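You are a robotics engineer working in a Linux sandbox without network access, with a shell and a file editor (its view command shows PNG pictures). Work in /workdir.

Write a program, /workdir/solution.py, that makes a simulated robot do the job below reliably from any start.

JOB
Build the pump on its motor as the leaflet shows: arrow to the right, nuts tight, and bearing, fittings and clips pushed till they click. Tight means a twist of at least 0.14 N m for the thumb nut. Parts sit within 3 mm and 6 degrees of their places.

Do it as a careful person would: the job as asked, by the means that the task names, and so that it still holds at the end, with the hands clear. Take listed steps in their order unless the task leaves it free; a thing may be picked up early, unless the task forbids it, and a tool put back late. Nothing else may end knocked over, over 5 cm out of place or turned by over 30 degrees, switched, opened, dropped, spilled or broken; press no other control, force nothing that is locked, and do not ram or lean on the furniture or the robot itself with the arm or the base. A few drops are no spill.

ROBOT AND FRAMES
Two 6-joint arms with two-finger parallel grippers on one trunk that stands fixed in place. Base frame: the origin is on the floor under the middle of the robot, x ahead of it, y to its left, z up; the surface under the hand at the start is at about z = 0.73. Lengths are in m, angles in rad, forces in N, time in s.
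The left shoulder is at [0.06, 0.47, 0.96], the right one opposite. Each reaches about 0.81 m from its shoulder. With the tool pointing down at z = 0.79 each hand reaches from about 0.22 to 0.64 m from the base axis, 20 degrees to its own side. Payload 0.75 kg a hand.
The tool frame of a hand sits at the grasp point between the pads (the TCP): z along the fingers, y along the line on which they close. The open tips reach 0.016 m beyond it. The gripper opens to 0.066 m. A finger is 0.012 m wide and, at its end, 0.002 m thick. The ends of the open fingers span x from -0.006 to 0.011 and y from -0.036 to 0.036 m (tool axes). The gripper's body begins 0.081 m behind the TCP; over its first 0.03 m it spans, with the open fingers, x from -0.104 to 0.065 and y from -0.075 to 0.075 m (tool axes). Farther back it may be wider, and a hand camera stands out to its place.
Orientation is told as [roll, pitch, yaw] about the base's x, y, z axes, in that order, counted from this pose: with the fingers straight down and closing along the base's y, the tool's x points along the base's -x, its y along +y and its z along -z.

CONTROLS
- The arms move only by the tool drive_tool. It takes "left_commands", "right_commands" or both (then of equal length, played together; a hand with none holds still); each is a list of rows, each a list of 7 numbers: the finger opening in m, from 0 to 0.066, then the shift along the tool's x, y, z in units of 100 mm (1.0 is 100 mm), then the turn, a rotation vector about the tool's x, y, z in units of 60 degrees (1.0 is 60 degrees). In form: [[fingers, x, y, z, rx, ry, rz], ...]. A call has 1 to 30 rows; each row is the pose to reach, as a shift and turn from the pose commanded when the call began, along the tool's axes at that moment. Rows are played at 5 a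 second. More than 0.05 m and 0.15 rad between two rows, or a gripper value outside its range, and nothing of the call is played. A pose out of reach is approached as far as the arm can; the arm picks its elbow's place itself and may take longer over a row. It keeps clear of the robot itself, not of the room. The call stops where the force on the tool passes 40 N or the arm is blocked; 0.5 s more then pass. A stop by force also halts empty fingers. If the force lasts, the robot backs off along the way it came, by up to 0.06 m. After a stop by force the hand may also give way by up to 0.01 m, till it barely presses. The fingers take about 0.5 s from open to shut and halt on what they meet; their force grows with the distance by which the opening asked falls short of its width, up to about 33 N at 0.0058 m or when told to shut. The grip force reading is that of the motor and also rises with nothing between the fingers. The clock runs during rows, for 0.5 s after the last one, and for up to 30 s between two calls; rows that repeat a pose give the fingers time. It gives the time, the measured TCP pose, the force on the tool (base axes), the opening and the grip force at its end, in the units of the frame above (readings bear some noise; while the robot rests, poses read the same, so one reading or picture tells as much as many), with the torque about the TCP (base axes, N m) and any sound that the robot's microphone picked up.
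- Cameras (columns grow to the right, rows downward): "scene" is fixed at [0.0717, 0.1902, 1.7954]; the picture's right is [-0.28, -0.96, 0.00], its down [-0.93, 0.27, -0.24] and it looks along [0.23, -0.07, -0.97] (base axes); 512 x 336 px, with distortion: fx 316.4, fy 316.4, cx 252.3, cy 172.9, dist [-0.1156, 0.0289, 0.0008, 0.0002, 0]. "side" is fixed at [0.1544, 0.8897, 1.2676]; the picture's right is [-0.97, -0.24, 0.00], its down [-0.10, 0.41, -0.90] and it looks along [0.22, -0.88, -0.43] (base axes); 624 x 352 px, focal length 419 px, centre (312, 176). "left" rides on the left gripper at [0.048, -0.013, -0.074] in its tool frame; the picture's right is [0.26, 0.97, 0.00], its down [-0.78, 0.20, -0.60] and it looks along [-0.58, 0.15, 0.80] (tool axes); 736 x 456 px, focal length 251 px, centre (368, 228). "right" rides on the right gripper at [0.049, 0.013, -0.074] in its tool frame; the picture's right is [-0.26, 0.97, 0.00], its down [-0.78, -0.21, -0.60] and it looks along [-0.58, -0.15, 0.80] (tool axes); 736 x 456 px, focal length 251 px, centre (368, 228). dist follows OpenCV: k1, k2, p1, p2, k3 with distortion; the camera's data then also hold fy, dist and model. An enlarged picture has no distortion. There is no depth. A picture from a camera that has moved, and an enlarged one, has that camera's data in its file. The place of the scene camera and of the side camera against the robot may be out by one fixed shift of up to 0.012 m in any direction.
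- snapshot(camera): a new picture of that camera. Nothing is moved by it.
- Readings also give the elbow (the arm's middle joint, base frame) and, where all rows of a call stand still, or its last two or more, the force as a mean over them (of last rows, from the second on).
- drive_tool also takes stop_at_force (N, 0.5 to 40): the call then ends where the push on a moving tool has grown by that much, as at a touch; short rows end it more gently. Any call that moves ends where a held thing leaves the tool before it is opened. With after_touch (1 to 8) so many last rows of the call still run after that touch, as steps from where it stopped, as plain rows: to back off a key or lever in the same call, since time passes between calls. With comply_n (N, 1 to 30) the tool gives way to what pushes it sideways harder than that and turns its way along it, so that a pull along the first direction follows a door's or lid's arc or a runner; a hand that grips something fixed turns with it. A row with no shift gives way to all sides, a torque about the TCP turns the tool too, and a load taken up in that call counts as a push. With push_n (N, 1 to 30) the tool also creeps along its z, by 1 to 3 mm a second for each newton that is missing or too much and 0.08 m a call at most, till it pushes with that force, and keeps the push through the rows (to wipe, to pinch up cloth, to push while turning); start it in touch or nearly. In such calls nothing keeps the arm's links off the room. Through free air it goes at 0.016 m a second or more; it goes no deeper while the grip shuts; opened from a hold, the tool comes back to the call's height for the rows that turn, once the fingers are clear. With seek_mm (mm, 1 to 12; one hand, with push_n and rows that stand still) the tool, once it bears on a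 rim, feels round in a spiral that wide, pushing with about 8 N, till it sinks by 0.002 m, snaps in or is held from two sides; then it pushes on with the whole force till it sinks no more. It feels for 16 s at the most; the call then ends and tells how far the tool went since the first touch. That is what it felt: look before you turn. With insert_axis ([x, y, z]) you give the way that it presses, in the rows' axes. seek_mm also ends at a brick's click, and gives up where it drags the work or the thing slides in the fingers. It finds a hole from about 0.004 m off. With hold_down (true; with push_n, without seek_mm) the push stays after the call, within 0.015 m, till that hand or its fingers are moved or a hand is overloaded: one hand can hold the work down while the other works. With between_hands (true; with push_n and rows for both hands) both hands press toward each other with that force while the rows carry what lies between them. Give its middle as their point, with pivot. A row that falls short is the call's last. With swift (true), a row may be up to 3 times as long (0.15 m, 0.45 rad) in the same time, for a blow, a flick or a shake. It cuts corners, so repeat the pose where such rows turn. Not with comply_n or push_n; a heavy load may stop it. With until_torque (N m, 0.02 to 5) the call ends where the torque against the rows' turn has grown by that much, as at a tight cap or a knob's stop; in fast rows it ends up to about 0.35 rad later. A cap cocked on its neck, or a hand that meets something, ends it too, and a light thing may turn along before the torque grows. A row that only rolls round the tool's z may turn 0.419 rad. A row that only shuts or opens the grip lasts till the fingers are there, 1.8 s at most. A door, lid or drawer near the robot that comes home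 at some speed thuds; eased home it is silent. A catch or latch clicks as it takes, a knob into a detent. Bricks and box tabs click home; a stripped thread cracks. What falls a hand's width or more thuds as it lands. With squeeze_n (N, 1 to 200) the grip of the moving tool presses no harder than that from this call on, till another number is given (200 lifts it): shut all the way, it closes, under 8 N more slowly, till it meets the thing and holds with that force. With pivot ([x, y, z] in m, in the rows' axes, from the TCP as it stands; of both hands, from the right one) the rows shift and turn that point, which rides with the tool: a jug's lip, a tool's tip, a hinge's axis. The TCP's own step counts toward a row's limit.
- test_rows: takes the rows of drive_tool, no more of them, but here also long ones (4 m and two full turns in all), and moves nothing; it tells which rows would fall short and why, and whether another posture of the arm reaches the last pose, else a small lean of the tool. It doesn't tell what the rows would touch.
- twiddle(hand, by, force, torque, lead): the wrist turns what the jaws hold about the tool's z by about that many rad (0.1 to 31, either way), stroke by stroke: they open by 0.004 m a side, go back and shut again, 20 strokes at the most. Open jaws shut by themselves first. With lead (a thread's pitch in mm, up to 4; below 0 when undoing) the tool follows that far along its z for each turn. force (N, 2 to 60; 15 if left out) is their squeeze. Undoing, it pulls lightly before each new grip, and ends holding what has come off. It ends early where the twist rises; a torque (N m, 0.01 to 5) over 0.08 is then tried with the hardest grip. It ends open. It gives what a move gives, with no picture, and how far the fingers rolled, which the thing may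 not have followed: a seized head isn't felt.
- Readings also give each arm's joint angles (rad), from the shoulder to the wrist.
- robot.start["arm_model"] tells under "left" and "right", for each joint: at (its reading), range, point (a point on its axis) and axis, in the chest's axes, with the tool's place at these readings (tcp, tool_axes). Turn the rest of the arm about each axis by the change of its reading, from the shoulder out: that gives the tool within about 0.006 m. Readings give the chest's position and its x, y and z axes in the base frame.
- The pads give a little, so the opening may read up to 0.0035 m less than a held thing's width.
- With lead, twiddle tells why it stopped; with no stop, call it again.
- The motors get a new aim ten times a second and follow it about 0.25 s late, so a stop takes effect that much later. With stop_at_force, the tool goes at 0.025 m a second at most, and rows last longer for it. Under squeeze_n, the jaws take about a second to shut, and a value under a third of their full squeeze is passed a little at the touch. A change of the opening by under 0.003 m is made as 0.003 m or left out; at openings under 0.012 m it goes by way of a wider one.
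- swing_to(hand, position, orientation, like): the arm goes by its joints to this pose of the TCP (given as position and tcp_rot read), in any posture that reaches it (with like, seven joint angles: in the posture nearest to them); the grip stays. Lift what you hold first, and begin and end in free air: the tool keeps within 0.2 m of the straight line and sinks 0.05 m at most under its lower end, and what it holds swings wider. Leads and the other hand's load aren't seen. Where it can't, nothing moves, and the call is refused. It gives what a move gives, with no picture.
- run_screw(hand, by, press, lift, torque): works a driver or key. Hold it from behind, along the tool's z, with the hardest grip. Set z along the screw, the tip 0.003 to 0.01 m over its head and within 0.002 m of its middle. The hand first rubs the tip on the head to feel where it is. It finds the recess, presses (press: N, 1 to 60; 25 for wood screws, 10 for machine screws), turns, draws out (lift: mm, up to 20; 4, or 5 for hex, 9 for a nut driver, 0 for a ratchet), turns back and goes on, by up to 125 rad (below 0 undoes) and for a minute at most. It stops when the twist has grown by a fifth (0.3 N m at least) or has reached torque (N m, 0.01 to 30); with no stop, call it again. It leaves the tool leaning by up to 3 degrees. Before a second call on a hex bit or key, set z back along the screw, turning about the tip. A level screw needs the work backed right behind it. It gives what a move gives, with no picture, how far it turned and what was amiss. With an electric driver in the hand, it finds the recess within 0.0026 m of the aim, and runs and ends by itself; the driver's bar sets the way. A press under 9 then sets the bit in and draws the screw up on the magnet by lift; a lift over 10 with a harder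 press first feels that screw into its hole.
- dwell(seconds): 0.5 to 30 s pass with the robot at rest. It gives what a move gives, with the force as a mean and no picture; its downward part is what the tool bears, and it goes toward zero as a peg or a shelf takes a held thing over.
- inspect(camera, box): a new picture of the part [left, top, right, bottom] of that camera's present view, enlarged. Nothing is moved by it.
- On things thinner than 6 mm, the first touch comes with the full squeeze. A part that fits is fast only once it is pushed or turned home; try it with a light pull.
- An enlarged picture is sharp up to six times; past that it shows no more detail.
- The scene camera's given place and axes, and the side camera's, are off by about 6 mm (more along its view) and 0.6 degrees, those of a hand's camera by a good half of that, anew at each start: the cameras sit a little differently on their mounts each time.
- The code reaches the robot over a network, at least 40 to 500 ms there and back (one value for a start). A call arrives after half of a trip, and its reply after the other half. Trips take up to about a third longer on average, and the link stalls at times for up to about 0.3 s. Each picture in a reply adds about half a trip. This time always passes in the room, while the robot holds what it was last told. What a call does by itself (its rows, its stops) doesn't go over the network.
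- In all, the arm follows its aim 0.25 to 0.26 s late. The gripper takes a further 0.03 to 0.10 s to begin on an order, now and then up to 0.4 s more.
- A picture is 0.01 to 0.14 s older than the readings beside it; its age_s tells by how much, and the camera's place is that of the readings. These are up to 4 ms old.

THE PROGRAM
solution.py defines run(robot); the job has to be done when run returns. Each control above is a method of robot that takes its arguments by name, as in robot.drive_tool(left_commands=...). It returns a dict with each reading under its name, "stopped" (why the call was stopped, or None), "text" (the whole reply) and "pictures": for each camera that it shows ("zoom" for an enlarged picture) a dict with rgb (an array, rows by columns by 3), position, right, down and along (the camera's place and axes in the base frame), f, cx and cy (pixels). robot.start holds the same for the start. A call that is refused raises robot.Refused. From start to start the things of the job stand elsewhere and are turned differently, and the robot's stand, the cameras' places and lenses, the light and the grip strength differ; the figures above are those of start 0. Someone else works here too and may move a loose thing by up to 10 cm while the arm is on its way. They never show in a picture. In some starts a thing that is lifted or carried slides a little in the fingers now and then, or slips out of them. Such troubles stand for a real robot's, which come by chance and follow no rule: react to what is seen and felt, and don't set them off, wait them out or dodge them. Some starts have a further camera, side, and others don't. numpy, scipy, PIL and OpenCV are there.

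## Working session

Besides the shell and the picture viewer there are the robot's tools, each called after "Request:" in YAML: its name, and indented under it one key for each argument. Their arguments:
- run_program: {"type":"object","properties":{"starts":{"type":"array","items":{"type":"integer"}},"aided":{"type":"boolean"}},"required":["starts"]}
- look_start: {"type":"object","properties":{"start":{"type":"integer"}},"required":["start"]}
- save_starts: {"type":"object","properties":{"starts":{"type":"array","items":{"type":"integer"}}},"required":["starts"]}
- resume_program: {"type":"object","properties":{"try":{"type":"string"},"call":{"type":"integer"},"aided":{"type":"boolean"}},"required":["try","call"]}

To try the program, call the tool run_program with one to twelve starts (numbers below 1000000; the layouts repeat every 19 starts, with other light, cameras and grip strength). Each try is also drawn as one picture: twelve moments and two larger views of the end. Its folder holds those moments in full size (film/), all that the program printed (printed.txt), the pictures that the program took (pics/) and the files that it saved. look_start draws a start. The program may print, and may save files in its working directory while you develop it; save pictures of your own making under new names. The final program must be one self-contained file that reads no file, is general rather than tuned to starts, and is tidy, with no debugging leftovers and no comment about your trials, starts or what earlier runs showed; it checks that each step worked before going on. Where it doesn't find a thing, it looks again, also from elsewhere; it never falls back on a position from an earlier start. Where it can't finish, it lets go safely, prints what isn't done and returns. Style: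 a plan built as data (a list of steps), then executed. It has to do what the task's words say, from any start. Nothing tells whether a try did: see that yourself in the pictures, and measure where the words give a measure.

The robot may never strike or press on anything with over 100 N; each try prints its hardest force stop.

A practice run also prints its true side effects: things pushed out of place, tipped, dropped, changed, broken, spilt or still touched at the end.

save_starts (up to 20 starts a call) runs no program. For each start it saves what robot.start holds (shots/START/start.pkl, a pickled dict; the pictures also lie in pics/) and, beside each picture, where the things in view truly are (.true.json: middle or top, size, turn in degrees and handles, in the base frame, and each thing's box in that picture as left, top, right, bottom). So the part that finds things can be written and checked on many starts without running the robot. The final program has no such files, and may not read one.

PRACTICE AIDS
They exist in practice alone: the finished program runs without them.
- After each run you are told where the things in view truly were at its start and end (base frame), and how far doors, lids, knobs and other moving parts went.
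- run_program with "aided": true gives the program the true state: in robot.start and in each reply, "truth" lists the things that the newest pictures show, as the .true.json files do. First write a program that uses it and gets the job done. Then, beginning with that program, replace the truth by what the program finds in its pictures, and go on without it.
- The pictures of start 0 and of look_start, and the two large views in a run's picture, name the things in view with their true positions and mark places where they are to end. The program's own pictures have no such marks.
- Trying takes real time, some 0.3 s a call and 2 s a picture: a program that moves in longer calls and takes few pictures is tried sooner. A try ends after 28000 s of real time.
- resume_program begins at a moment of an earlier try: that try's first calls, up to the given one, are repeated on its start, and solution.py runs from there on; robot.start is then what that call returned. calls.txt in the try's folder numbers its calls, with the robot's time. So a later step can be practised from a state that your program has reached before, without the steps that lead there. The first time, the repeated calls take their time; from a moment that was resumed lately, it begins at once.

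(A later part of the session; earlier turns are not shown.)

```bash
cd /workdir/runs/066_start51; awk '{print $1,$2,$4,$5,$6,$7,$8,$9,$10,$11,$12}' calls.txt | sed -n '215,608p' | awk '{printf "%s:%s:%s%s ", $1,$2,substr($3,1,3),($4?"!"$4$5$6$7:"")} END{print ""}' | fold -w 200; ls pics | sed -n '1,6p;300,306p'
```

```text
215:372.8:dri 216:374.4:dri 217:377.6:dri 218:384.1:dri 219:389.7:dri 220:391.1:dri 221:391.4:sna 222:392.1:ins 223:396.1:dri 224:397.6:dri 225:397.9:sna 226:398.6:ins 227:399.6:ins 228:400.6:ins 229:
401.7:ins 230:402.7:ins 231:403.7:ins 232:404.7:ins 233:405.4:ins 234:406.2:ins 235:406.9:ins 236:407.6:ins 237:412.3:dri 238:412.6:sna 239:413.3:ins 240:414.2:ins 241:415.1:ins 242:416.2:ins 243:417.
2:ins 244:418.0:ins 245:418.9:ins 246:422.3:dri 247:422.6:sna 248:423.3:ins 249:424.2:ins 250:425.2:ins 251:426.3:ins 252:427.0:ins 253:427.7:ins 254:428.2:ins 255:428.9:ins 256:432.8:dri 257:433.1:sn
a 258:433.9:ins 259:434.7:ins 260:435.8:ins 261:436.8:ins 262:437.6:ins 263:438.3:ins 264:439.1:ins 265:439.9:ins 266:440.6:ins 267:441.3:ins 268:442.0:ins 269:442.7:ins 270:443.4:ins 271:444.1:ins 27
2:444.7:ins 273:445.4:ins 274:449.8:dri 275:450.1:sna 276:450.8:ins 277:454.4:dri 278:454.7:sna 279:455.3:ins 280:456.2:ins 281:457.1:ins 282:460.7:dri 283:465.8:dri 284:466.1:sna 285:466.8:ins 286:46
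7.7:ins 287:468.6:ins 288:469.5:ins 289:470.5:ins 290:471.3:ins 291:472.2:ins 292:476.3:dri 293:476.6:sna 294:477.4:ins 295:478.3:ins 296:479.1:ins 297:480.1:ins 298:481.0:ins 299:481.7:ins 300:485.7:
dri 301:486.0:sna 302:486.8:ins 303:487.6:ins 304:488.3:ins 305:489.1:ins 306:490.0:ins 307:490.8:ins 308:491.6:ins 309:492.2:ins 310:493.0:ins 311:493.7:ins 312:497.3:dri 313:497.6:sna 314:498.4:ins 
315:499.2:ins 316:500.2:ins 317:501.2:ins 318:502.2:ins 319:503.0:ins 320:503.8:ins 321:504.6:ins 322:505.3:ins 323:505.9:ins 324:506.7:ins 325:507.4:ins 326:508.1:ins 327:508.8:ins 328:509.5:ins 329:
510.1:ins 330:510.8:ins 331:511.5:ins 332:515.4:dri 333:515.6:sna 334:520.5:dri 335:520.9:ins 336:526.8:dri 337:531.8:dri 338:533.2:dri 339:533.5:sna 340:534.2:ins 341:535.0:ins 342:535.6:ins 343:536.
3:ins 344:539.1:dri 345:539.4:ins 346:542.1:dri 347:542.4:ins 348:544.4:dri 349:544.7:ins 350:546.8:dri 351:547.1:ins 352:549.4:dri 353:552.2:dri 354:553.6:dri 355:553.9:ins 356:556.2:dri 357:558.0:dr
i 358:564.5:dri 359:571.8:dri 360:572.1:ins 361:573.7:dri 362:578.1:dri 363:579.5:dri 364:579.8:sna 365:580.6:ins 366:581.6:ins 367:582.5:ins 368:583.5:ins 369:584.4:ins 370:585.6:ins 371:586.8:ins 37
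2:587.6:ins 373:588.3:ins 374:589.0:ins 375:589.8:ins 376:590.6:ins 377:591.3:ins 378:592.0:ins 379:592.6:ins 380:596.1:dri 381:596.4:ins 382:598.7:dri 383:603.7:dri 384:609.2:dri 385:609.5:ins 386:61
3.8:dri 387:614.1:ins 388:616.2:dri 389:616.5:ins 390:618.6:dri 391:618.9:ins 392:620.8:dri 393:623.3:dri 394:623.6:ins 395:629.3:dri 396:629.6:ins 397:635.2:dri 398:635.6:ins 399:641.2:dri 400:641.5:
ins 401:643.2:dri 402:644.8:dri 403:647.2:dri 404:647.5:ins 405:651.3:dri 406:651.6:ins 407:657.7:dri 408:662.9:dri 409:663.2:ins 410:668.9:dri 411:675.1:dri 412:675.4:ins 413:682.0:dri 414:687.8:dri 
415:688.1:ins 416:694.3:dri 417:700.1:dri 418:700.4:ins 419:706.6:dri 420:712.1:dri 421:712.4:ins 422:716.4:dri 423:716.7:ins 424:718.8:dri 425:723.8:dri 426:729.5:dri 427:729.8:ins 428:734.1:dri 429:
734.4:ins 430:736.5:dri 431:736.8:ins 432:738.7:dri 433:741.4:dri 434:741.7:ins 435:747.4:dri 436:747.6:ins 437:753.4:dri 438:753.6:ins 439:759.4:dri 440:759.7:ins 441:761.3:dri 442:762.8:dri 443:765.
2:dri 444:765.6:ins 445:769.3:dri 446:769.6:ins 447:775.8:dri 448:781.1:dri 449:781.5:ins 450:787.2:dri 451:793.4:dri 452:793.7:ins 453:800.3:dri 454:806.1:dri 455:806.4:ins 456:812.6:dri 457:818.4:dr
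i 458:818.7:ins 459:824.8:dri 460:830.4:dri 461:830.7:ins 462:835.6:dri 463:835.9:ins 464:838.0:dri 465:843.1:dri 466:848.6:dri 467:848.9:ins 468:853.2:dri 469:853.5:ins 470:855.6:dri 471:855.9:ins 47
2:858.1:dri 473:858.4:ins 474:860.5:dri 475:860.8:ins 476:862.8:dri 477:865.4:dri 478:865.7:ins 479:871.4:dri 480:871.7:ins 481:877.4:dri 482:877.7:ins 483:883.5:dri 484:883.8:ins 485:885.5:dri 486:88
7.1:dri 487:889.7:dri 488:890.0:ins 489:893.9:dri 490:894.1:ins 491:900.2:dri 492:905.7:dri 493:906.0:ins 494:911.7:dri 495:917.9:dri 496:918.2:ins 497:924.8:dri 498:930.7:dri 499:931.0:ins 500:937.4:
dri 501:943.1:dri 502:943.4:ins 503:949.7:dri 504:955.3:dri 505:955.6:ins 506:960.1:dri 507:960.4:ins 508:964.6:dri 509:966.0:dri 510:966.3:sna 511:967.0:ins 512:968.0:ins 513:968.8:ins 514:969.5:ins 
515:972.2:dri 516:972.5:ins 517:975.2:dri 518:975.5:ins 519:977.6:dri 520:977.9:ins 521:980.0:dri 522:980.3:ins 523:982.7:dri 524:985.5:dri 525:986.4:dri 526:986.6:ins 527:989.7:dri 528:991.3:dri 529:
995.2:dri 530:996.6:dri 531:996.9:sna 532:997.7:ins 533:998.6:ins 534:999.6:ins 535:1000.8:ins 536:1001.8:ins 537:1003.1:ins 538:1004.4:ins 539:1005.3:ins 540:1006.1:ins 541:1006.9:ins 542:1007.7:ins 
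543:1008.5:ins 544:1009.3:ins 545:1010.1:ins 546:1013.4:dri 547:1013.7:ins 548:1018.6:dri 549:1020.0:dri 550:1020.3:sna 551:1021.1:ins 552:1021.8:ins 553:1022.5:ins 554:1023.3:ins 555:1026.1:dri 556:1
026.5:ins 557:1029.1:dri 558:1029.4:ins 559:1031.8:dri 560:1034.6:dri 561:1036.0:dri 562:1036.3:ins 563:1039.3:dri 564:1040.7:dri 565:1044.5:dri 566:1045.9:dri 567:1046.2:sna 568:1047.1:ins 569:1048.1
:ins 570:1049.1:ins 571:1050.1:ins 572:1051.2:ins 573:1052.5:ins 574:1053.8:ins 575:1054.7:ins 576:1055.5:ins 577:1056.3:ins 578:1057.3:ins 579:1058.1:ins 580:1059.0:ins 581:1059.7:ins 582:1060.3:ins 
583:1063.9:dri 584:1064.2:ins 585:1068.3:dri 586:1069.7:dri 587:1070.0:sna 588:1070.7:ins 589:1071.5:ins 590:1072.2:ins 591:1072.9:ins 592:1075.8:dri 593:1076.1:ins 594:1078.6:dri 595:1078.9:ins 596:1
080.8:dri 597:1083.6:dri 598:1085.0:dri 599:1085.3:ins 600:1087.7:dri 601:1090.0:dri 602:1097.6:dri 603:1099.8:dri 604:1100.2:ins 605:1103.5:dri 606:1105.0:dri 607:1108.3:dri 608:1113.1:dri 
000_left.json
000_left.png
000_right.json
000_right.png
000_scene.json
000_scene.png
277_zoom.png
278_zoom.json
278_zoom.png
279_zoom.json
279_zoom.png
280_zoom.json
280_zoom.png
```

```bash
cd /workdir/runs/066_start51; cat ../../dev/mont.py | head -30; ls pics/*.png | awk -F/ '{print $2}' | sed -n '100,400p' | tr '\n' ' ' | cut -c1-3000
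```

```text
import sys, cv2, numpy as np
def mont(files, out, cols=3, scale=1.0, label=True, gamma=1.0):
    ims=[]
    for f in files:
        im=cv2.imread(f) if isinstance(f,str) else f
        if im is None: continue
        if scale!=1: im=cv2.resize(im,None,fx=scale,fy=scale,interpolation=cv2.INTER_AREA if scale<1 else cv2.INTER_CUBIC)
        if gamma!=1: im=(255*(im/255.)**gamma).astype(np.uint8)
        if label and isinstance(f,str): cv2.putText(im,'/'.join(f.split('/')[-3:]).replace('pics/',''),(3,12),0,0.4,(0,255,255),1)
        ims.append(im)
    h=max(i.shape[0] for i in ims); w=max(i.shape[1] for i in ims)
    rows=(len(ims)+cols-1)//cols
    M=np.zeros((rows*h,cols*w,3),np.uint8)
    for k,i in enumerate(ims):
        r,c=divmod(k,cols); M[r*h:r*h+i.shape[0],c*w:c*w+i.shape[1]]=i
    cv2.imwrite(out,M)
if __name__=='__main__':
    mont(sys.argv[5:],sys.argv[1],int(sys.argv[2]),float(sys.argv[3]),gamma=float(sys.argv[4]))
167_zoom.png 171_zoom.png 173_zoom.png 175_zoom.png 177_zoom.png 180_zoom.png 182_zoom.png 187_zoom.png 191_left.png 192_zoom.png 194_zoom.png 196_zoom.png 199_zoom.png 203_zoom.png 205_zoom.png 207_zoom.png 209_zoom.png 212_zoom.png 214_zoom.png 217_zoom.png 221_left.png 222_zoom.png 223_zoom.png 224_zoom.png 225_zoom.png 226_zoom.png 228_zoom.png 230_zoom.png 233_zoom.png 237_zoom.png 239_zoom.png 241_zoom.png 243_zoom.png 245_zoom.png 250_zoom.png 258_right.png 259_zoom.png 262_right.png 263_zoom.png 264_zoom.png 265_zoom.png 266_zoom.png 267_zoom.png 268_zoom.png 269_zoom.png 271_zoom.png 272_zoom.png 273_zoom.png 274_zoom.png 276_right.png 277_zoom.png 278_zoom.png 279_zoom.png 280_zoom.png 281_zoom.png 282_zoom.png 283_zoom.png 285_right.png 286_zoom.png 287_zoom.png 288_zoom.png 289_zoom.png 291_zoom.png 292_zoom.png 293_zoom.png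 294_zoom.png 296_right.png 297_zoom.png 298_zoom.png 299_zoom.png 300_zoom.png 301_zoom.png 302_zoom.png 303_zoom.png 304_zoom.png 305_zoom.png 306_zoom.png 307_zoom.png 308_zoom.png 309_zoom.png 310_zoom.png 311_zoom.png 312_zoom.png 315_right.png 316_zoom.png 318_right.png 319_zoom.png 320_zoom.png 321_zoom.png 324_left.png 325_zoom.png 326_zoom.png 327_zoom.png 328_zoom.png 329_zoom.png 330_zoom.png 331_zoom.png 334_left.png 335_zoom.png 336_zoom.png 337_zoom.png 338_zoom.png 339_zoom.png 340_zoom.png 342_left.png 343_zoom.png 344_zoom.png 345_zoom.png 346_zoom.png 347_zoom.png 348_zoom.png 349_zoom.png 350_zoom.png 351_zoom.png 352_zoom.png 354_left.png 355_zoom.png 356_zoom.png 357_zoom.png 358_zoom.png 359_zoom.png 361_zoom.png 362_zoom.png 363_zoom.png 364_zoom.png 365_zoom.png 366_zoom.png 367_zoom.png 368_zoom.png 369_zoom.png 370_zoom.png 371_zoom.png 372_zoom.png 373_zoom.png 375_left.png 377_zoom.png 382_right.png 383_zoom.png 384_zoom.png 385_zoom.png 386_zoom.png 388_zoom.png 390_zoom.png 392_zoom.png 394_zoom.png 398_zoom.png 404_zoom.png 408_right.png 409_zoom.png 410_zoom.png 411_zoom.png 412_zoom.png 413_zoom.png 414_zoom.png 415_zoom.png 416_zoom.png 417_zoom.png 418_zoom.png 419_zoom.png 420_zoom.png 421_zoom.png 422_zoom.png 423_zoom.png 426_zoom.png 430_zoom.png 432_zoom.png 434_zoom.png 436_zoom.png 439_zoom.png 442_zoom.png 444_zoom.png 446_zoom.png 450_zoom.png 452_zoom.png 456_zoom.png 459_zoom.png 462_zoom.png 466_zoom.png 469_zoom.png 471_zoom.png 475_zoom.png 477_zoom.png 479_zoom.png 483_zoom.png 485_zoom.png 487_zoom.png 489_zoom.png 493_zoom.png 495_zoom.png 499_zoom.png 502_zoom.png 505_zoom.png 508_zoom.png 512_zoom.png 514_zoom.png 518_zoom.png 520_zoom.png 522_zoom.png 524_zoom.png 526_zoom.png 529_zoom.png 532_zoom.png 534_zoom.png 536_zoom.png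 540_zoom.png 542_zoom.png 545_zoom.png 549_zoom.png 552_zoom.png 555_zoom.png 558_zoom.png 560_zoom.png 563_right.png 565_zoom.png 566_zoom.png 567_zoom.png 568_zoom.png 570_zoom.png 572_zoom.png 574_zoom.png 576_zoom.png 580_zoom.png 585_right.png 586_zoom.png 587_zoom.png 588_zoom.png 589_zoom.png 590_zoom.png 591_zoom.png 592_zoom.png
```

```bash
cd /workdir/runs/066_start51/pics; python3 /workdir/dev/mont.py /workdir/dev/m.png 4 0.5 0.7 241_zoom.png 245_zoom.png 250_zoom.png 258_right.png 390_zoom.png 392_zoom.png 394_zoom.png 398_zoom.png 404_zoom.png 408_right.png 426_zoom.png 430_zoom.png 436_zoom.png 439_zoom.png 446_zoom.png 450_zoom.png 452_zoom.png 466_zoom.png 568_zoom.png 576_zoom.png 580_zoom.png 585_right.png; ls *.png | tail -80 | tr '\n' ' '
```

```text
508_zoom.png 512_zoom.png 514_zoom.png 518_zoom.png 520_zoom.png 522_zoom.png 524_zoom.png 526_zoom.png 529_zoom.png 532_zoom.png 534_zoom.png 536_zoom.png 540_zoom.png 542_zoom.png 545_zoom.png 549_zoom.png 552_zoom.png 555_zoom.png 558_zoom.png 560_zoom.png 563_right.png 565_zoom.png 566_zoom.png 567_zoom.png 568_zoom.png 570_zoom.png 572_zoom.png 574_zoom.png 576_zoom.png 580_zoom.png 585_right.png 586_zoom.png 587_zoom.png 588_zoom.png 589_zoom.png 590_zoom.png 591_zoom.png 592_zoom.png 593_zoom.png 594_zoom.png 595_zoom.png 596_zoom.png 597_zoom.png 598_zoom.png 599_zoom.png 601_zoom.png 605_right.png 606_zoom.png 607_zoom.png 608_zoom.png 609_zoom.png 611_zoom.png 613_zoom.png 617_zoom.png 622_right.png 623_zoom.png 624_zoom.png 625_zoom.png 626_zoom.png 627_zoom.png 628_zoom.png 629_zoom.png 630_zoom.png 631_zoom.png 632_zoom.png 633_zoom.png 634_zoom.png 635_zoom.png 636_zoom.png 637_zoom.png 639_zoom.png 642_right.png 643_zoom.png 644_zoom.png 645_zoom.png 646_zoom.png 649_zoom.png 651_zoom.png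 655_zoom.png 660_zoom.png 
```

View /workdir/dev/m.png

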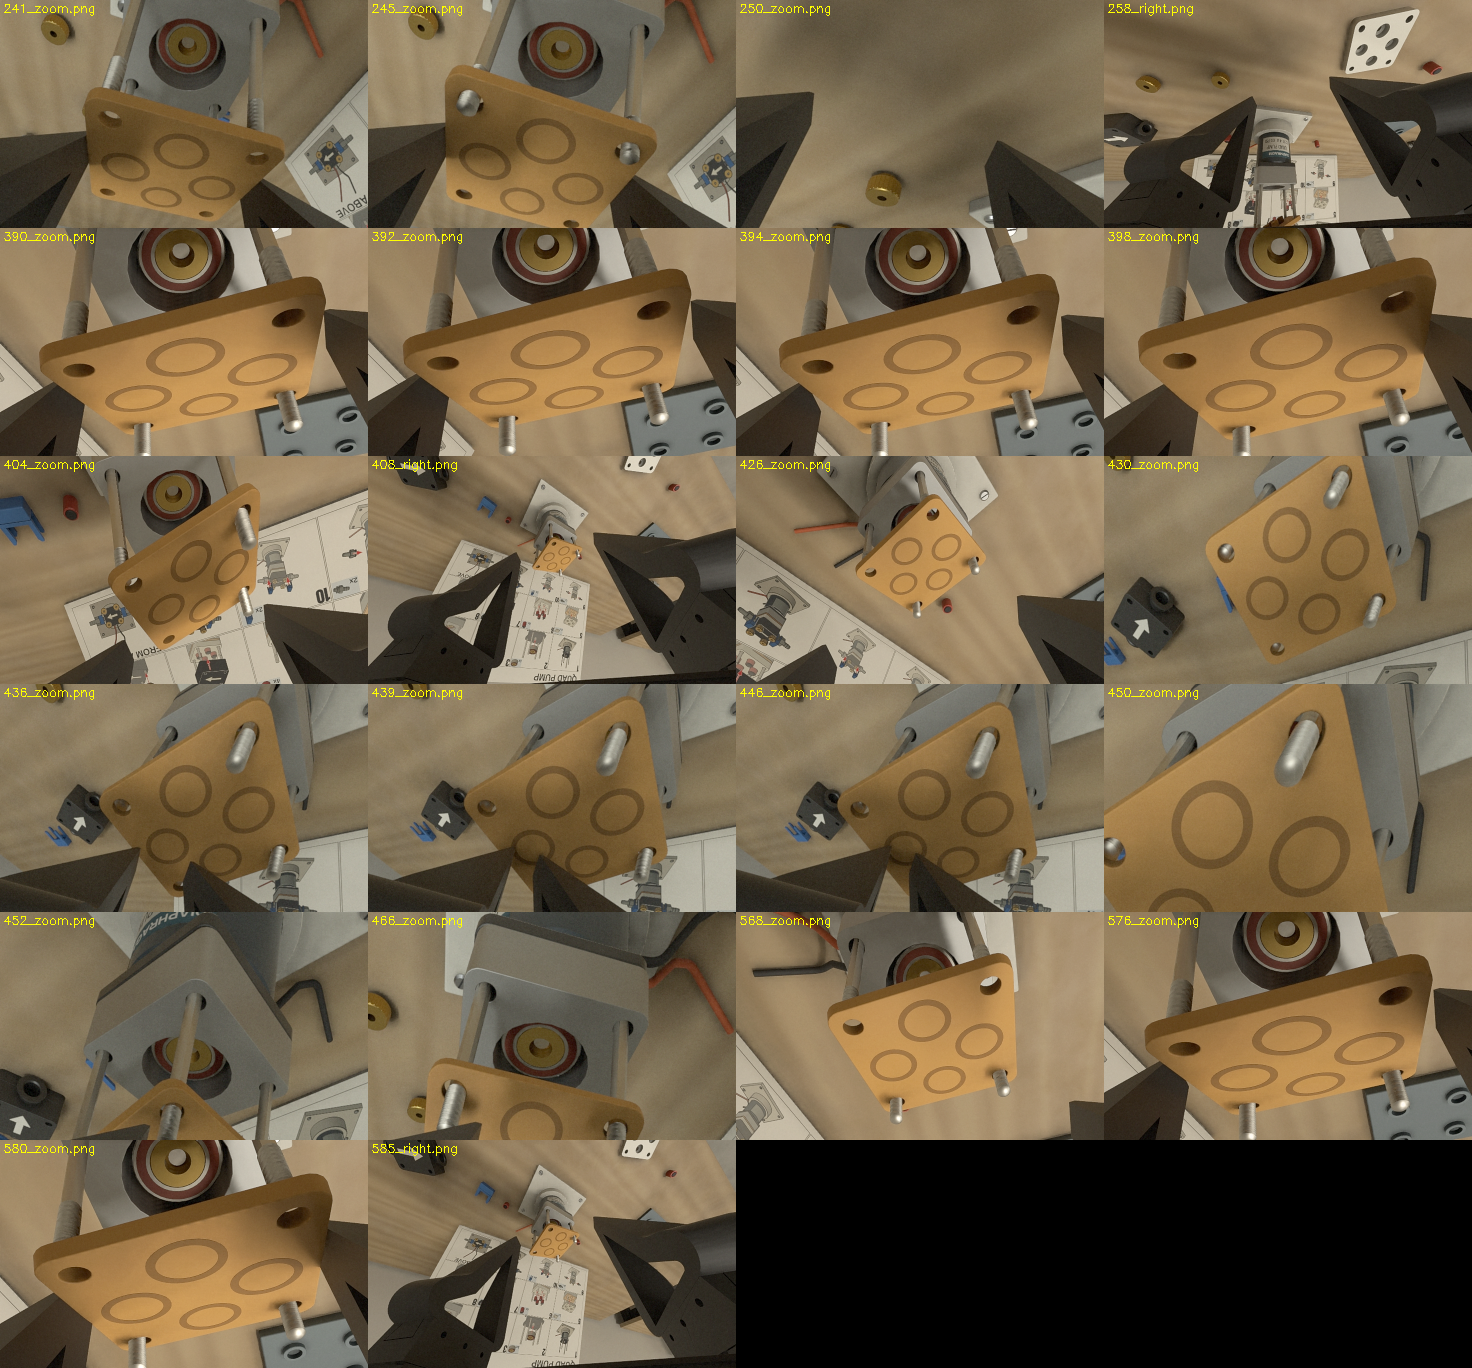

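```bash
cd /workdir/runs/066_start51/pics; python3 /workdir/dev/mont.py /workdir/dev/m.png 3 0.66 0.7 230_zoom.png 233_zoom.png 237_zoom.png 239_zoom.png 241_zoom.png 243_zoom.png 245_zoom.png 250_zoom.png 259_zoom.png; sed -n 195,224p ../calls.txt | tr '\n' ';'
```

```text
195 331.3 s drive_tool;196 331.6 s inspect;197 333.3 s drive_tool;198 336.1 s drive_tool;199 336.4 s inspect;200 344.2 s drive_tool;201 346.4 s drive_tool;202 346.7 s inspect;203 349.0 s drive_tool;204 349.3 s inspect;205 351.7 s drive_tool;206 352.0 s inspect;207 354.5 s drive_tool;208 354.8 s inspect;209 357.7 s drive_tool;210 358.0 s inspect;211 359.8 s drive_tool;212 362.4 s drive_tool;213 369.0 s drive_tool;214 369.3 s inspect;215 372.8 s drive_tool;216 374.4 s drive_tool;217 377.6 s drive_tool;218 384.1 s drive_tool;219 389.7 s drive_tool;220 391.1 s drive_tool;221 391.4 s snapshot;222 392.1 s inspect;223 396.1 s drive_tool;224 397.6 s drive_tool;
```

View /workdir/dev/m.png

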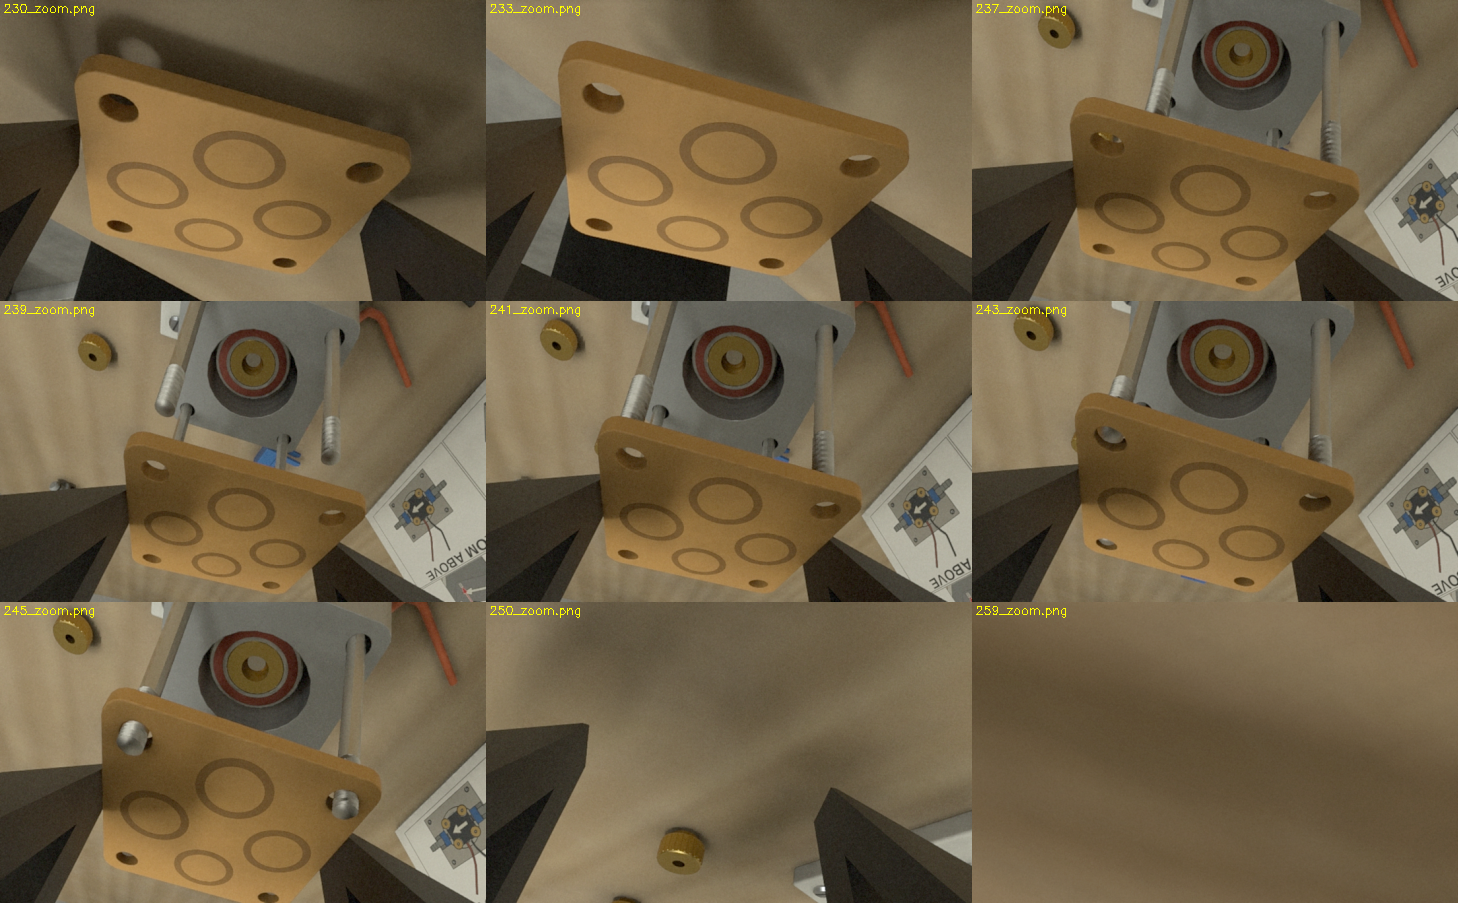

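```bash
cd /workdir; cat dev/hook.py; cat dev/x_a.py; cat dev/x_full.py; cat dev/x_t.py; cat dev/show.sh dev/sum.sh
```

```text
import os,pickle,time,sys,json
sys.path.insert(0,'/workdir/dev')
np.set_printoptions(precision=2,suppress=True,linewidth=200)
KK=np.array([1000]*3+[57.3]*3)
_out=open('out.txt','w'); _t0=time.time(); _calls=[0]
def log(*a):
    print(f'[{_calls[0]} {time.time()-_t0:.0f}s]',*a,file=_out); _out.flush()
def draw(view,items,gamma=0.7,blockers=None):
    im=(255*(view.rgb[:,:,::-1]/255.)**gamma).astype(np.uint8).copy()
    for shape,pose in items:
        t=Trace(shape,pose,view,blockers).search(3)
        if not len(t.points): continue
        m,w=t.misses(pose,1.5)
        for p,ww in zip(t.pixels,w): cv2.circle(im,(int(p[0]*16),int(p[1]*16)),18,(0,255,0) if ww>0.3 else (255,0,255),-1,cv2.LINE_AA,4)
    return im
_n=[0]
def drawfit(fit,name):
    os.makedirs('fits',exist_ok=True); t=fit.traces[0]; im=(255*(t.view.rgb[:,:,::-1]/255.)**.7).astype(np.uint8).copy()
    if len(t.points):
        w=t.misses(fit.pose,1.5)[1]
        for p,ww in zip(t.view.project(apply(fit.pose,t.points))[0],w): cv2.circle(im,(int(p[0]*16),int(p[1]*16)),18,(0,255,0) if ww>0.3 else (255,0,255),-1,cv2.LINE_AA,4)
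    _n[0]+=1; f=f'fits/{_n[0]:04d}_{name}.jpg'; cv2.putText(im,f'{_n[0]} {name} s={fit.support:.2f} z={fit.surprise:.1f}',(4,448),0,.6,(0,255,255),2); cv2.imwrite(f,im,[1,88]); return _n[0]
class Proxy:
    def __init__(s,r): s._r=r; s.start=s.first=r.start; s.Refused=r.Refused; s.last=r.start
    def __getattr__(s,n):
        f=getattr(s._r,n)
        def g(**k):
            _calls[0]+=1; r=f(**k)
            if 'truth' in r: s.truth=r['truth']
            extra=[x for x in r if 'sound' in x or 'hear' in x]
            for l in r.get("text","").split("\n"):
                if "out of reach" in l: log("   ROBOT SHORT",l)
            if r.get('stopped') or extra: log('   ROBOT',n,r.get('stopped'),[(x,r[x]) for x in extra])
            s.last=r; return r
        return g
def pack(v): return (cv2.imencode('.jpg',v.rgb,[1,97,cv2.IMWRITE_JPEG_SAMPLING_FACTOR,cv2.IMWRITE_JPEG_SAMPLING_FACTOR_444])[1],v.f,v.centre,v.pose)
def keep_scan(g,marked):
    os.makedirs('fits',exist_ok=True); _n[0]+=1
    px,d=g.view.project(GRID); im=(255*(sample(g.view.rgb,px)[:,:,::-1]/255.)**.7).astype(np.uint8); im[~g.view.holds(px)|(d<.05)]=0
    im=np.ascontiguousarray(im); cv2.drawContours(im,cv2.findContours(marked,cv2.RETR_LIST,cv2.CHAIN_APPROX_NONE)[0],-1,(0,255,0),1)
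    cv2.imwrite(f'fits/{_n[0]:04d}_scan.jpg',im[::-1,::-1],[1,88]); log('scan',_n[0],g.wood)
def note(name,fit): log(name,drawfit(fit,name),f's={fit.support:.2f} z={fit.surprise:.1f} n={fit.count}',fit.pose[:3,3]*1000)
def start_no(): return int(os.getcwd().split('start')[-1].split('_')[0])
def true_things():
    import glob; out={}
    for f in glob.glob(f'/workdir/shots/{start_no()%19}/pics/*.true.json'):
        for t in json.load(open(f))['things']: out[(t['name'],tuple(t['centre']))]=t
    return list(out.values())
def check_things(things):
    left=list(things)
    for t in true_things():
        c=np.array(t['centre']); near=[x for x in left if norm((x.middle()-c)[:2])<.02 and x.kind is not HOLDER]
        if not near: log('MISSING',t['name'],c); continue
        x=min(near,key=lambda x:norm(x.middle()-c)); left.remove(x)
        tilt=angle_between(x.pose[:3,2],Z)/DEG
        log('ok ' if x.kind.name.split()[-1] in t['name'] and abs(tilt-t['tilt'])<20 else 'WRONG',t['name'],x.kind.name,(x.middle()-c)*1000,t['tilt'],round(tilt))
    for x in left: log('EXTRA',x.kind.name,x.middle()*1000)
KN={k.name:k for k in KINDS}
def save(w,tag,extra=None):
    T=lambda t:t and (t.kind.name,t.pose,t.width)
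    d=dict(start=w.robot.first,calls=_calls[0],nearest=w.bench.nearest,E=w.errors.__dict__,things=[T(t) for t in w.bench.things],built={k:T(t) for k,t in w.eyes.built.items()},
           leaflet=w.bench.furniture.hulls[1:],arms=[dict(fr={k:v for k,v in a.friction.__dict__.items() if k!='linkage'},aim=a.aim,jaws=a.jaws,camera=a.camera,held=T(a.held)) for a in w.arms],extra=extra)
    pickle.dump(d,open(f'state_{tag}.pkl','wb')); log('SAVED',tag,'call',_calls[0],'clock',w.robot.last.get('clock'))
def restore(robot,path):
    d=pickle.load(open(path,'rb')); now=robot.start; robot.start=robot.first=d['start']; w=Workshop(robot); _calls[0]=d['calls']
    T=lambda t:t and Thing(KN[t[0]],t[1],t[2])
    w.errors.__dict__.update(d['E']); w.bench.things=[T(t) for t in d['things']]; w.bench.nearest=d.get('nearest',.25); w.eyes.built={k:T(t) for k,t in d['built'].items()}; w.eyes.rebuild()
    if d['leaflet']: w.bench.furnish(Shape().solid(d['leaflet'][0]/MM))
    for a,x in zip(w.arms,d['arms']):
        a.friction.__dict__.update(x['fr']); a.aim,a.jaws,a.camera,a.held=x['aim'],x['jaws'],x['camera'],T(x['held'])
        if 'left_opening' in now: a.read(now)
    if 'left_opening' not in now:
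        r=robot.dwell(seconds=.5); [a.read(r) for a in w.arms]
    return w,d['extra']
def zoom(w,name,cam='side',point=None,r=.06):
    p=w.robot.first['pictures'].get(cam)
    if p is None: return
    v=View(p); px,d=v.project(apply(w.errors.motor(),.12*Z) if point is None else point); h=max(r*v.f/d,v.size[1]/12); hw=h*v.size[0]/v.size[1]
    px=np.clip(px,(hw,h),v.size-(hw,h)); z=w.robot.inspect(camera=cam,box=[int(x) for x in(px[0]-hw,px[1]-h,px[0]+hw,px[1]+h)])['pictures']['zoom']
    _n[0]+=1; cv2.imwrite(f'fits/{_n[0]:04d}_{cam}_{name}.jpg',(255*(np.asarray(z['rgb'])[:,:,::-1]/255.)**.7).astype(np.uint8)); log('zoom',_n[0],name)
os.makedirs('fits',exist_ok=True)
VERBOSE=[False]
def trace_move(arm,goal,before,way):
    if VERBOSE[0]:
        J=arm.linkage.jacobian(arm.joints); f=lambda v:' '.join(f'{x:6.1f}' for x in v*1000)
        log('   want',f(goal-before),'| over',f(arm.joints-goal),'| mm',f(J[:3]@(arm.joints-goal)),'| E',f(arm.friction.state[:3]),'| mu',arm.friction.state[18:])
_sb=[0]
def setback(w,e):
    _sb[0]+=1; log('SETBACK',e)
    if not isinstance(e,Setback):
        import traceback; log('CRASH',traceback.format_exc())
    try: zoom(w,'setback'); save(w,f'setback{_sb[0]}')
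    except Exception as x: log('nosave',x)
def tr(w,name='nut',z=.85):
    return [(x['centre'],x['yaw'],x['tilt']) for x in getattr(w.robot,'truth',[]) if name in x['name'] and x['centre'][2]>z]
def bends(arm):
    tau=-arm.linkage.jacobian(arm.joints).T@np.append(arm.force,arm.torque); d=arm.aim-arm.joints-arm.friction.offset(arm.joints)
    log('   BEND',(d*1000).round(),'tau',tau.round(2),'F',arm.force.round(1),arm.torque)
def do(w,steps,tries=6):
    for step in steps:
        log('STEP',step.name); j=step.joint(w,step)
        try: w.persist(j.work,j.recover,tries)
        except Setback as e: log('FAILED',e); return
        zoom(w,'done'); save(w,step.name.replace(' ','_'))
    return True
def begin(robot):
    w=Workshop(Proxy(robot)); w.persist(w.calibrate); w.persist(w.survey); check_things(w.bench.things); save(w,'survey'); return w
def other_views(w,arm,point,tag,looks=((0,.9,.17),(.7,.8,.17),(-.6,.7,.18)),r=.045,own=True):
    o=w.arms[arm is w.arms[0]]; V=[]
    pts=point+np.array([(x,y,z) for x in(-1,1) for y in(-1,1) for z in(-1,1)])*r*.6
    if own: v=arm.look(pts,.003); V.append(pack(v.placed(inv(w.errors.motor())@arm.tool()@v.pose)))
    for yaw,lean,d in looks:
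        axes=leaning(heading(point-o.linkage.shoulder)+yaw*o.outward,lean); ray=axes@o.camera[:3,:3]@unit([0,-.42,1])
        try: travel(w.bench,o,within_reach(o,frame(axes,point-ray*d-axes@o.camera[:3,3])))
        except Setback as e: log(e); continue
        v=o.look(pts,.003); V.append(pack(v.placed(inv(w.errors.motor())@o.tool()@v.pose)))
    pickle.dump((V,arm.held and inv(w.errors.motor())@arm.tool()@arm.held.pose),open(f'views_{tag}.pkl','wb')); w.park(o)
def run(robot):
    w=begin(robot); do(w,PLAN,10); w.persist(w.stand_down,patience=3); zoom(w,'end')
CASES={44:('057_start44/state_setback1',2,3,True),41:('061_start41/state_flipped',0,3,False),39:('057_start39/state_cover',12,13,False)}
def run(robot):
    path,a,b,rec=CASES[start_no()]
    w,_=restore(Proxy(robot),f'/workdir/runs/{path}.pkl')
    if rec:
        j=PLAN[a].joint(w,PLAN[a]); w.trouble_with(j.recover)
    do(w,PLAN[a:b],10); w.persist(w.stand_down,patience=3)
show () 
{ 
    awk -v a=$2 -v b=$3 '{n=substr($1,2)+0} n>=a&&n<=b' runs/$1/out.txt | grep -v "${4:-\] sight\|\] load\|\] scan\|\] patch\|zoom}" | cut -c1-${W:-190} | sed 's/  */ /g'
}
#!/bin/bash
for d in /workdir/runs/$1_*; do echo "== $(basename $d): $(grep -c 'SAVED' $d/out.txt) saved; last: $(grep SAVED $d/out.txt | grep -v setback | tail -1 | cut -d' ' -f4); snaps $(grep -c "'snap'" $d/out.txt)"; awk '/ STEP /{s=$4" "$5" "$6} /SETBACK|FAILED|CRASH|WRONG|MISSING|EXTRA/||(/ROBOT/&&!/snap/){print "  <"s"> " substr($0,1,170)}' $d/out.txt | sed 's/  */ /g'; done
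```

```bash
cd /workdir; for d in runs/05[1-7]_start*; do [ -f $d/out.txt ] && grep -H "SETBACK" $d/out.txt | grep -i "diaph" | cut -c1-150; done; ls -d runs/05[1-7]_start* | wc -l
```

```text
runs/051_start33/out.txt:[191 334s] SETBACK the diaphragm isn't where it was
runs/055_start35/out.txt:[214 321s] SETBACK the diaphragm can't be made out in the fingers
runs/055_start38/out.txt:[267 451s] SETBACK the diaphragm can't be made out in the fingers
runs/057_start44/out.txt:[246 389s] SETBACK the diaphragm can't be made out in the fingers
runs/057_start44/out.txt:[261 412s] SETBACK the diaphragm can't be made out in the fingers
runs/057_start44/out.txt:[263 414s] SETBACK the diaphragm can't be put down
runs/057_start44/out.txt:[268 426s] SETBACK the diaphragm can't be made out in the fingers
runs/057_start44/out.txt:[269 427s] SETBACK the diaphragm can't be put down
runs/057_start44/out.txt:[274 440s] SETBACK the diaphragm can't be made out in the fingers
runs/057_start44/out.txt:[275 441s] SETBACK the diaphragm can't be put down
runs/057_start44/out.txt:[280 453s] SETBACK the diaphragm can't be made out in the fingers
runs/057_start44/out.txt:[281 454s] SETBACK the diaphragm can't be put down
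runs/057_start44/out.txt:[293 476s] SETBACK the diaphragm can't be held over its place
runs/057_start44/out.txt:[295 478s] SETBACK the diaphragm can't be put down
runs/057_start44/out.txt:[297 479s] SETBACK the diaphragm can't be put down
runs/057_start44/out.txt:[298 479s] SETBACK the diaphragm can't be put down
runs/057_start44/out.txt:[300 481s] SETBACK the diaphragm can't be put down
runs/057_start44/out.txt:[302 482s] SETBACK the diaphragm can't be put down
runs/057_start44/out.txt:[303 483s] SETBACK the diaphragm can't be put down
runs/057_start44/out.txt:[305 484s] SETBACK the diaphragm can't be put down
runs/057_start44/out.txt:[306 485s] SETBACK the diaphragm can't be put down
runs/057_start44/out.txt:[307 485s] SETBACK the diaphragm can't be put down
runs/057_start48/out.txt:[215 356s] SETBACK the diaphragm can't be made out in the fingers
36
```

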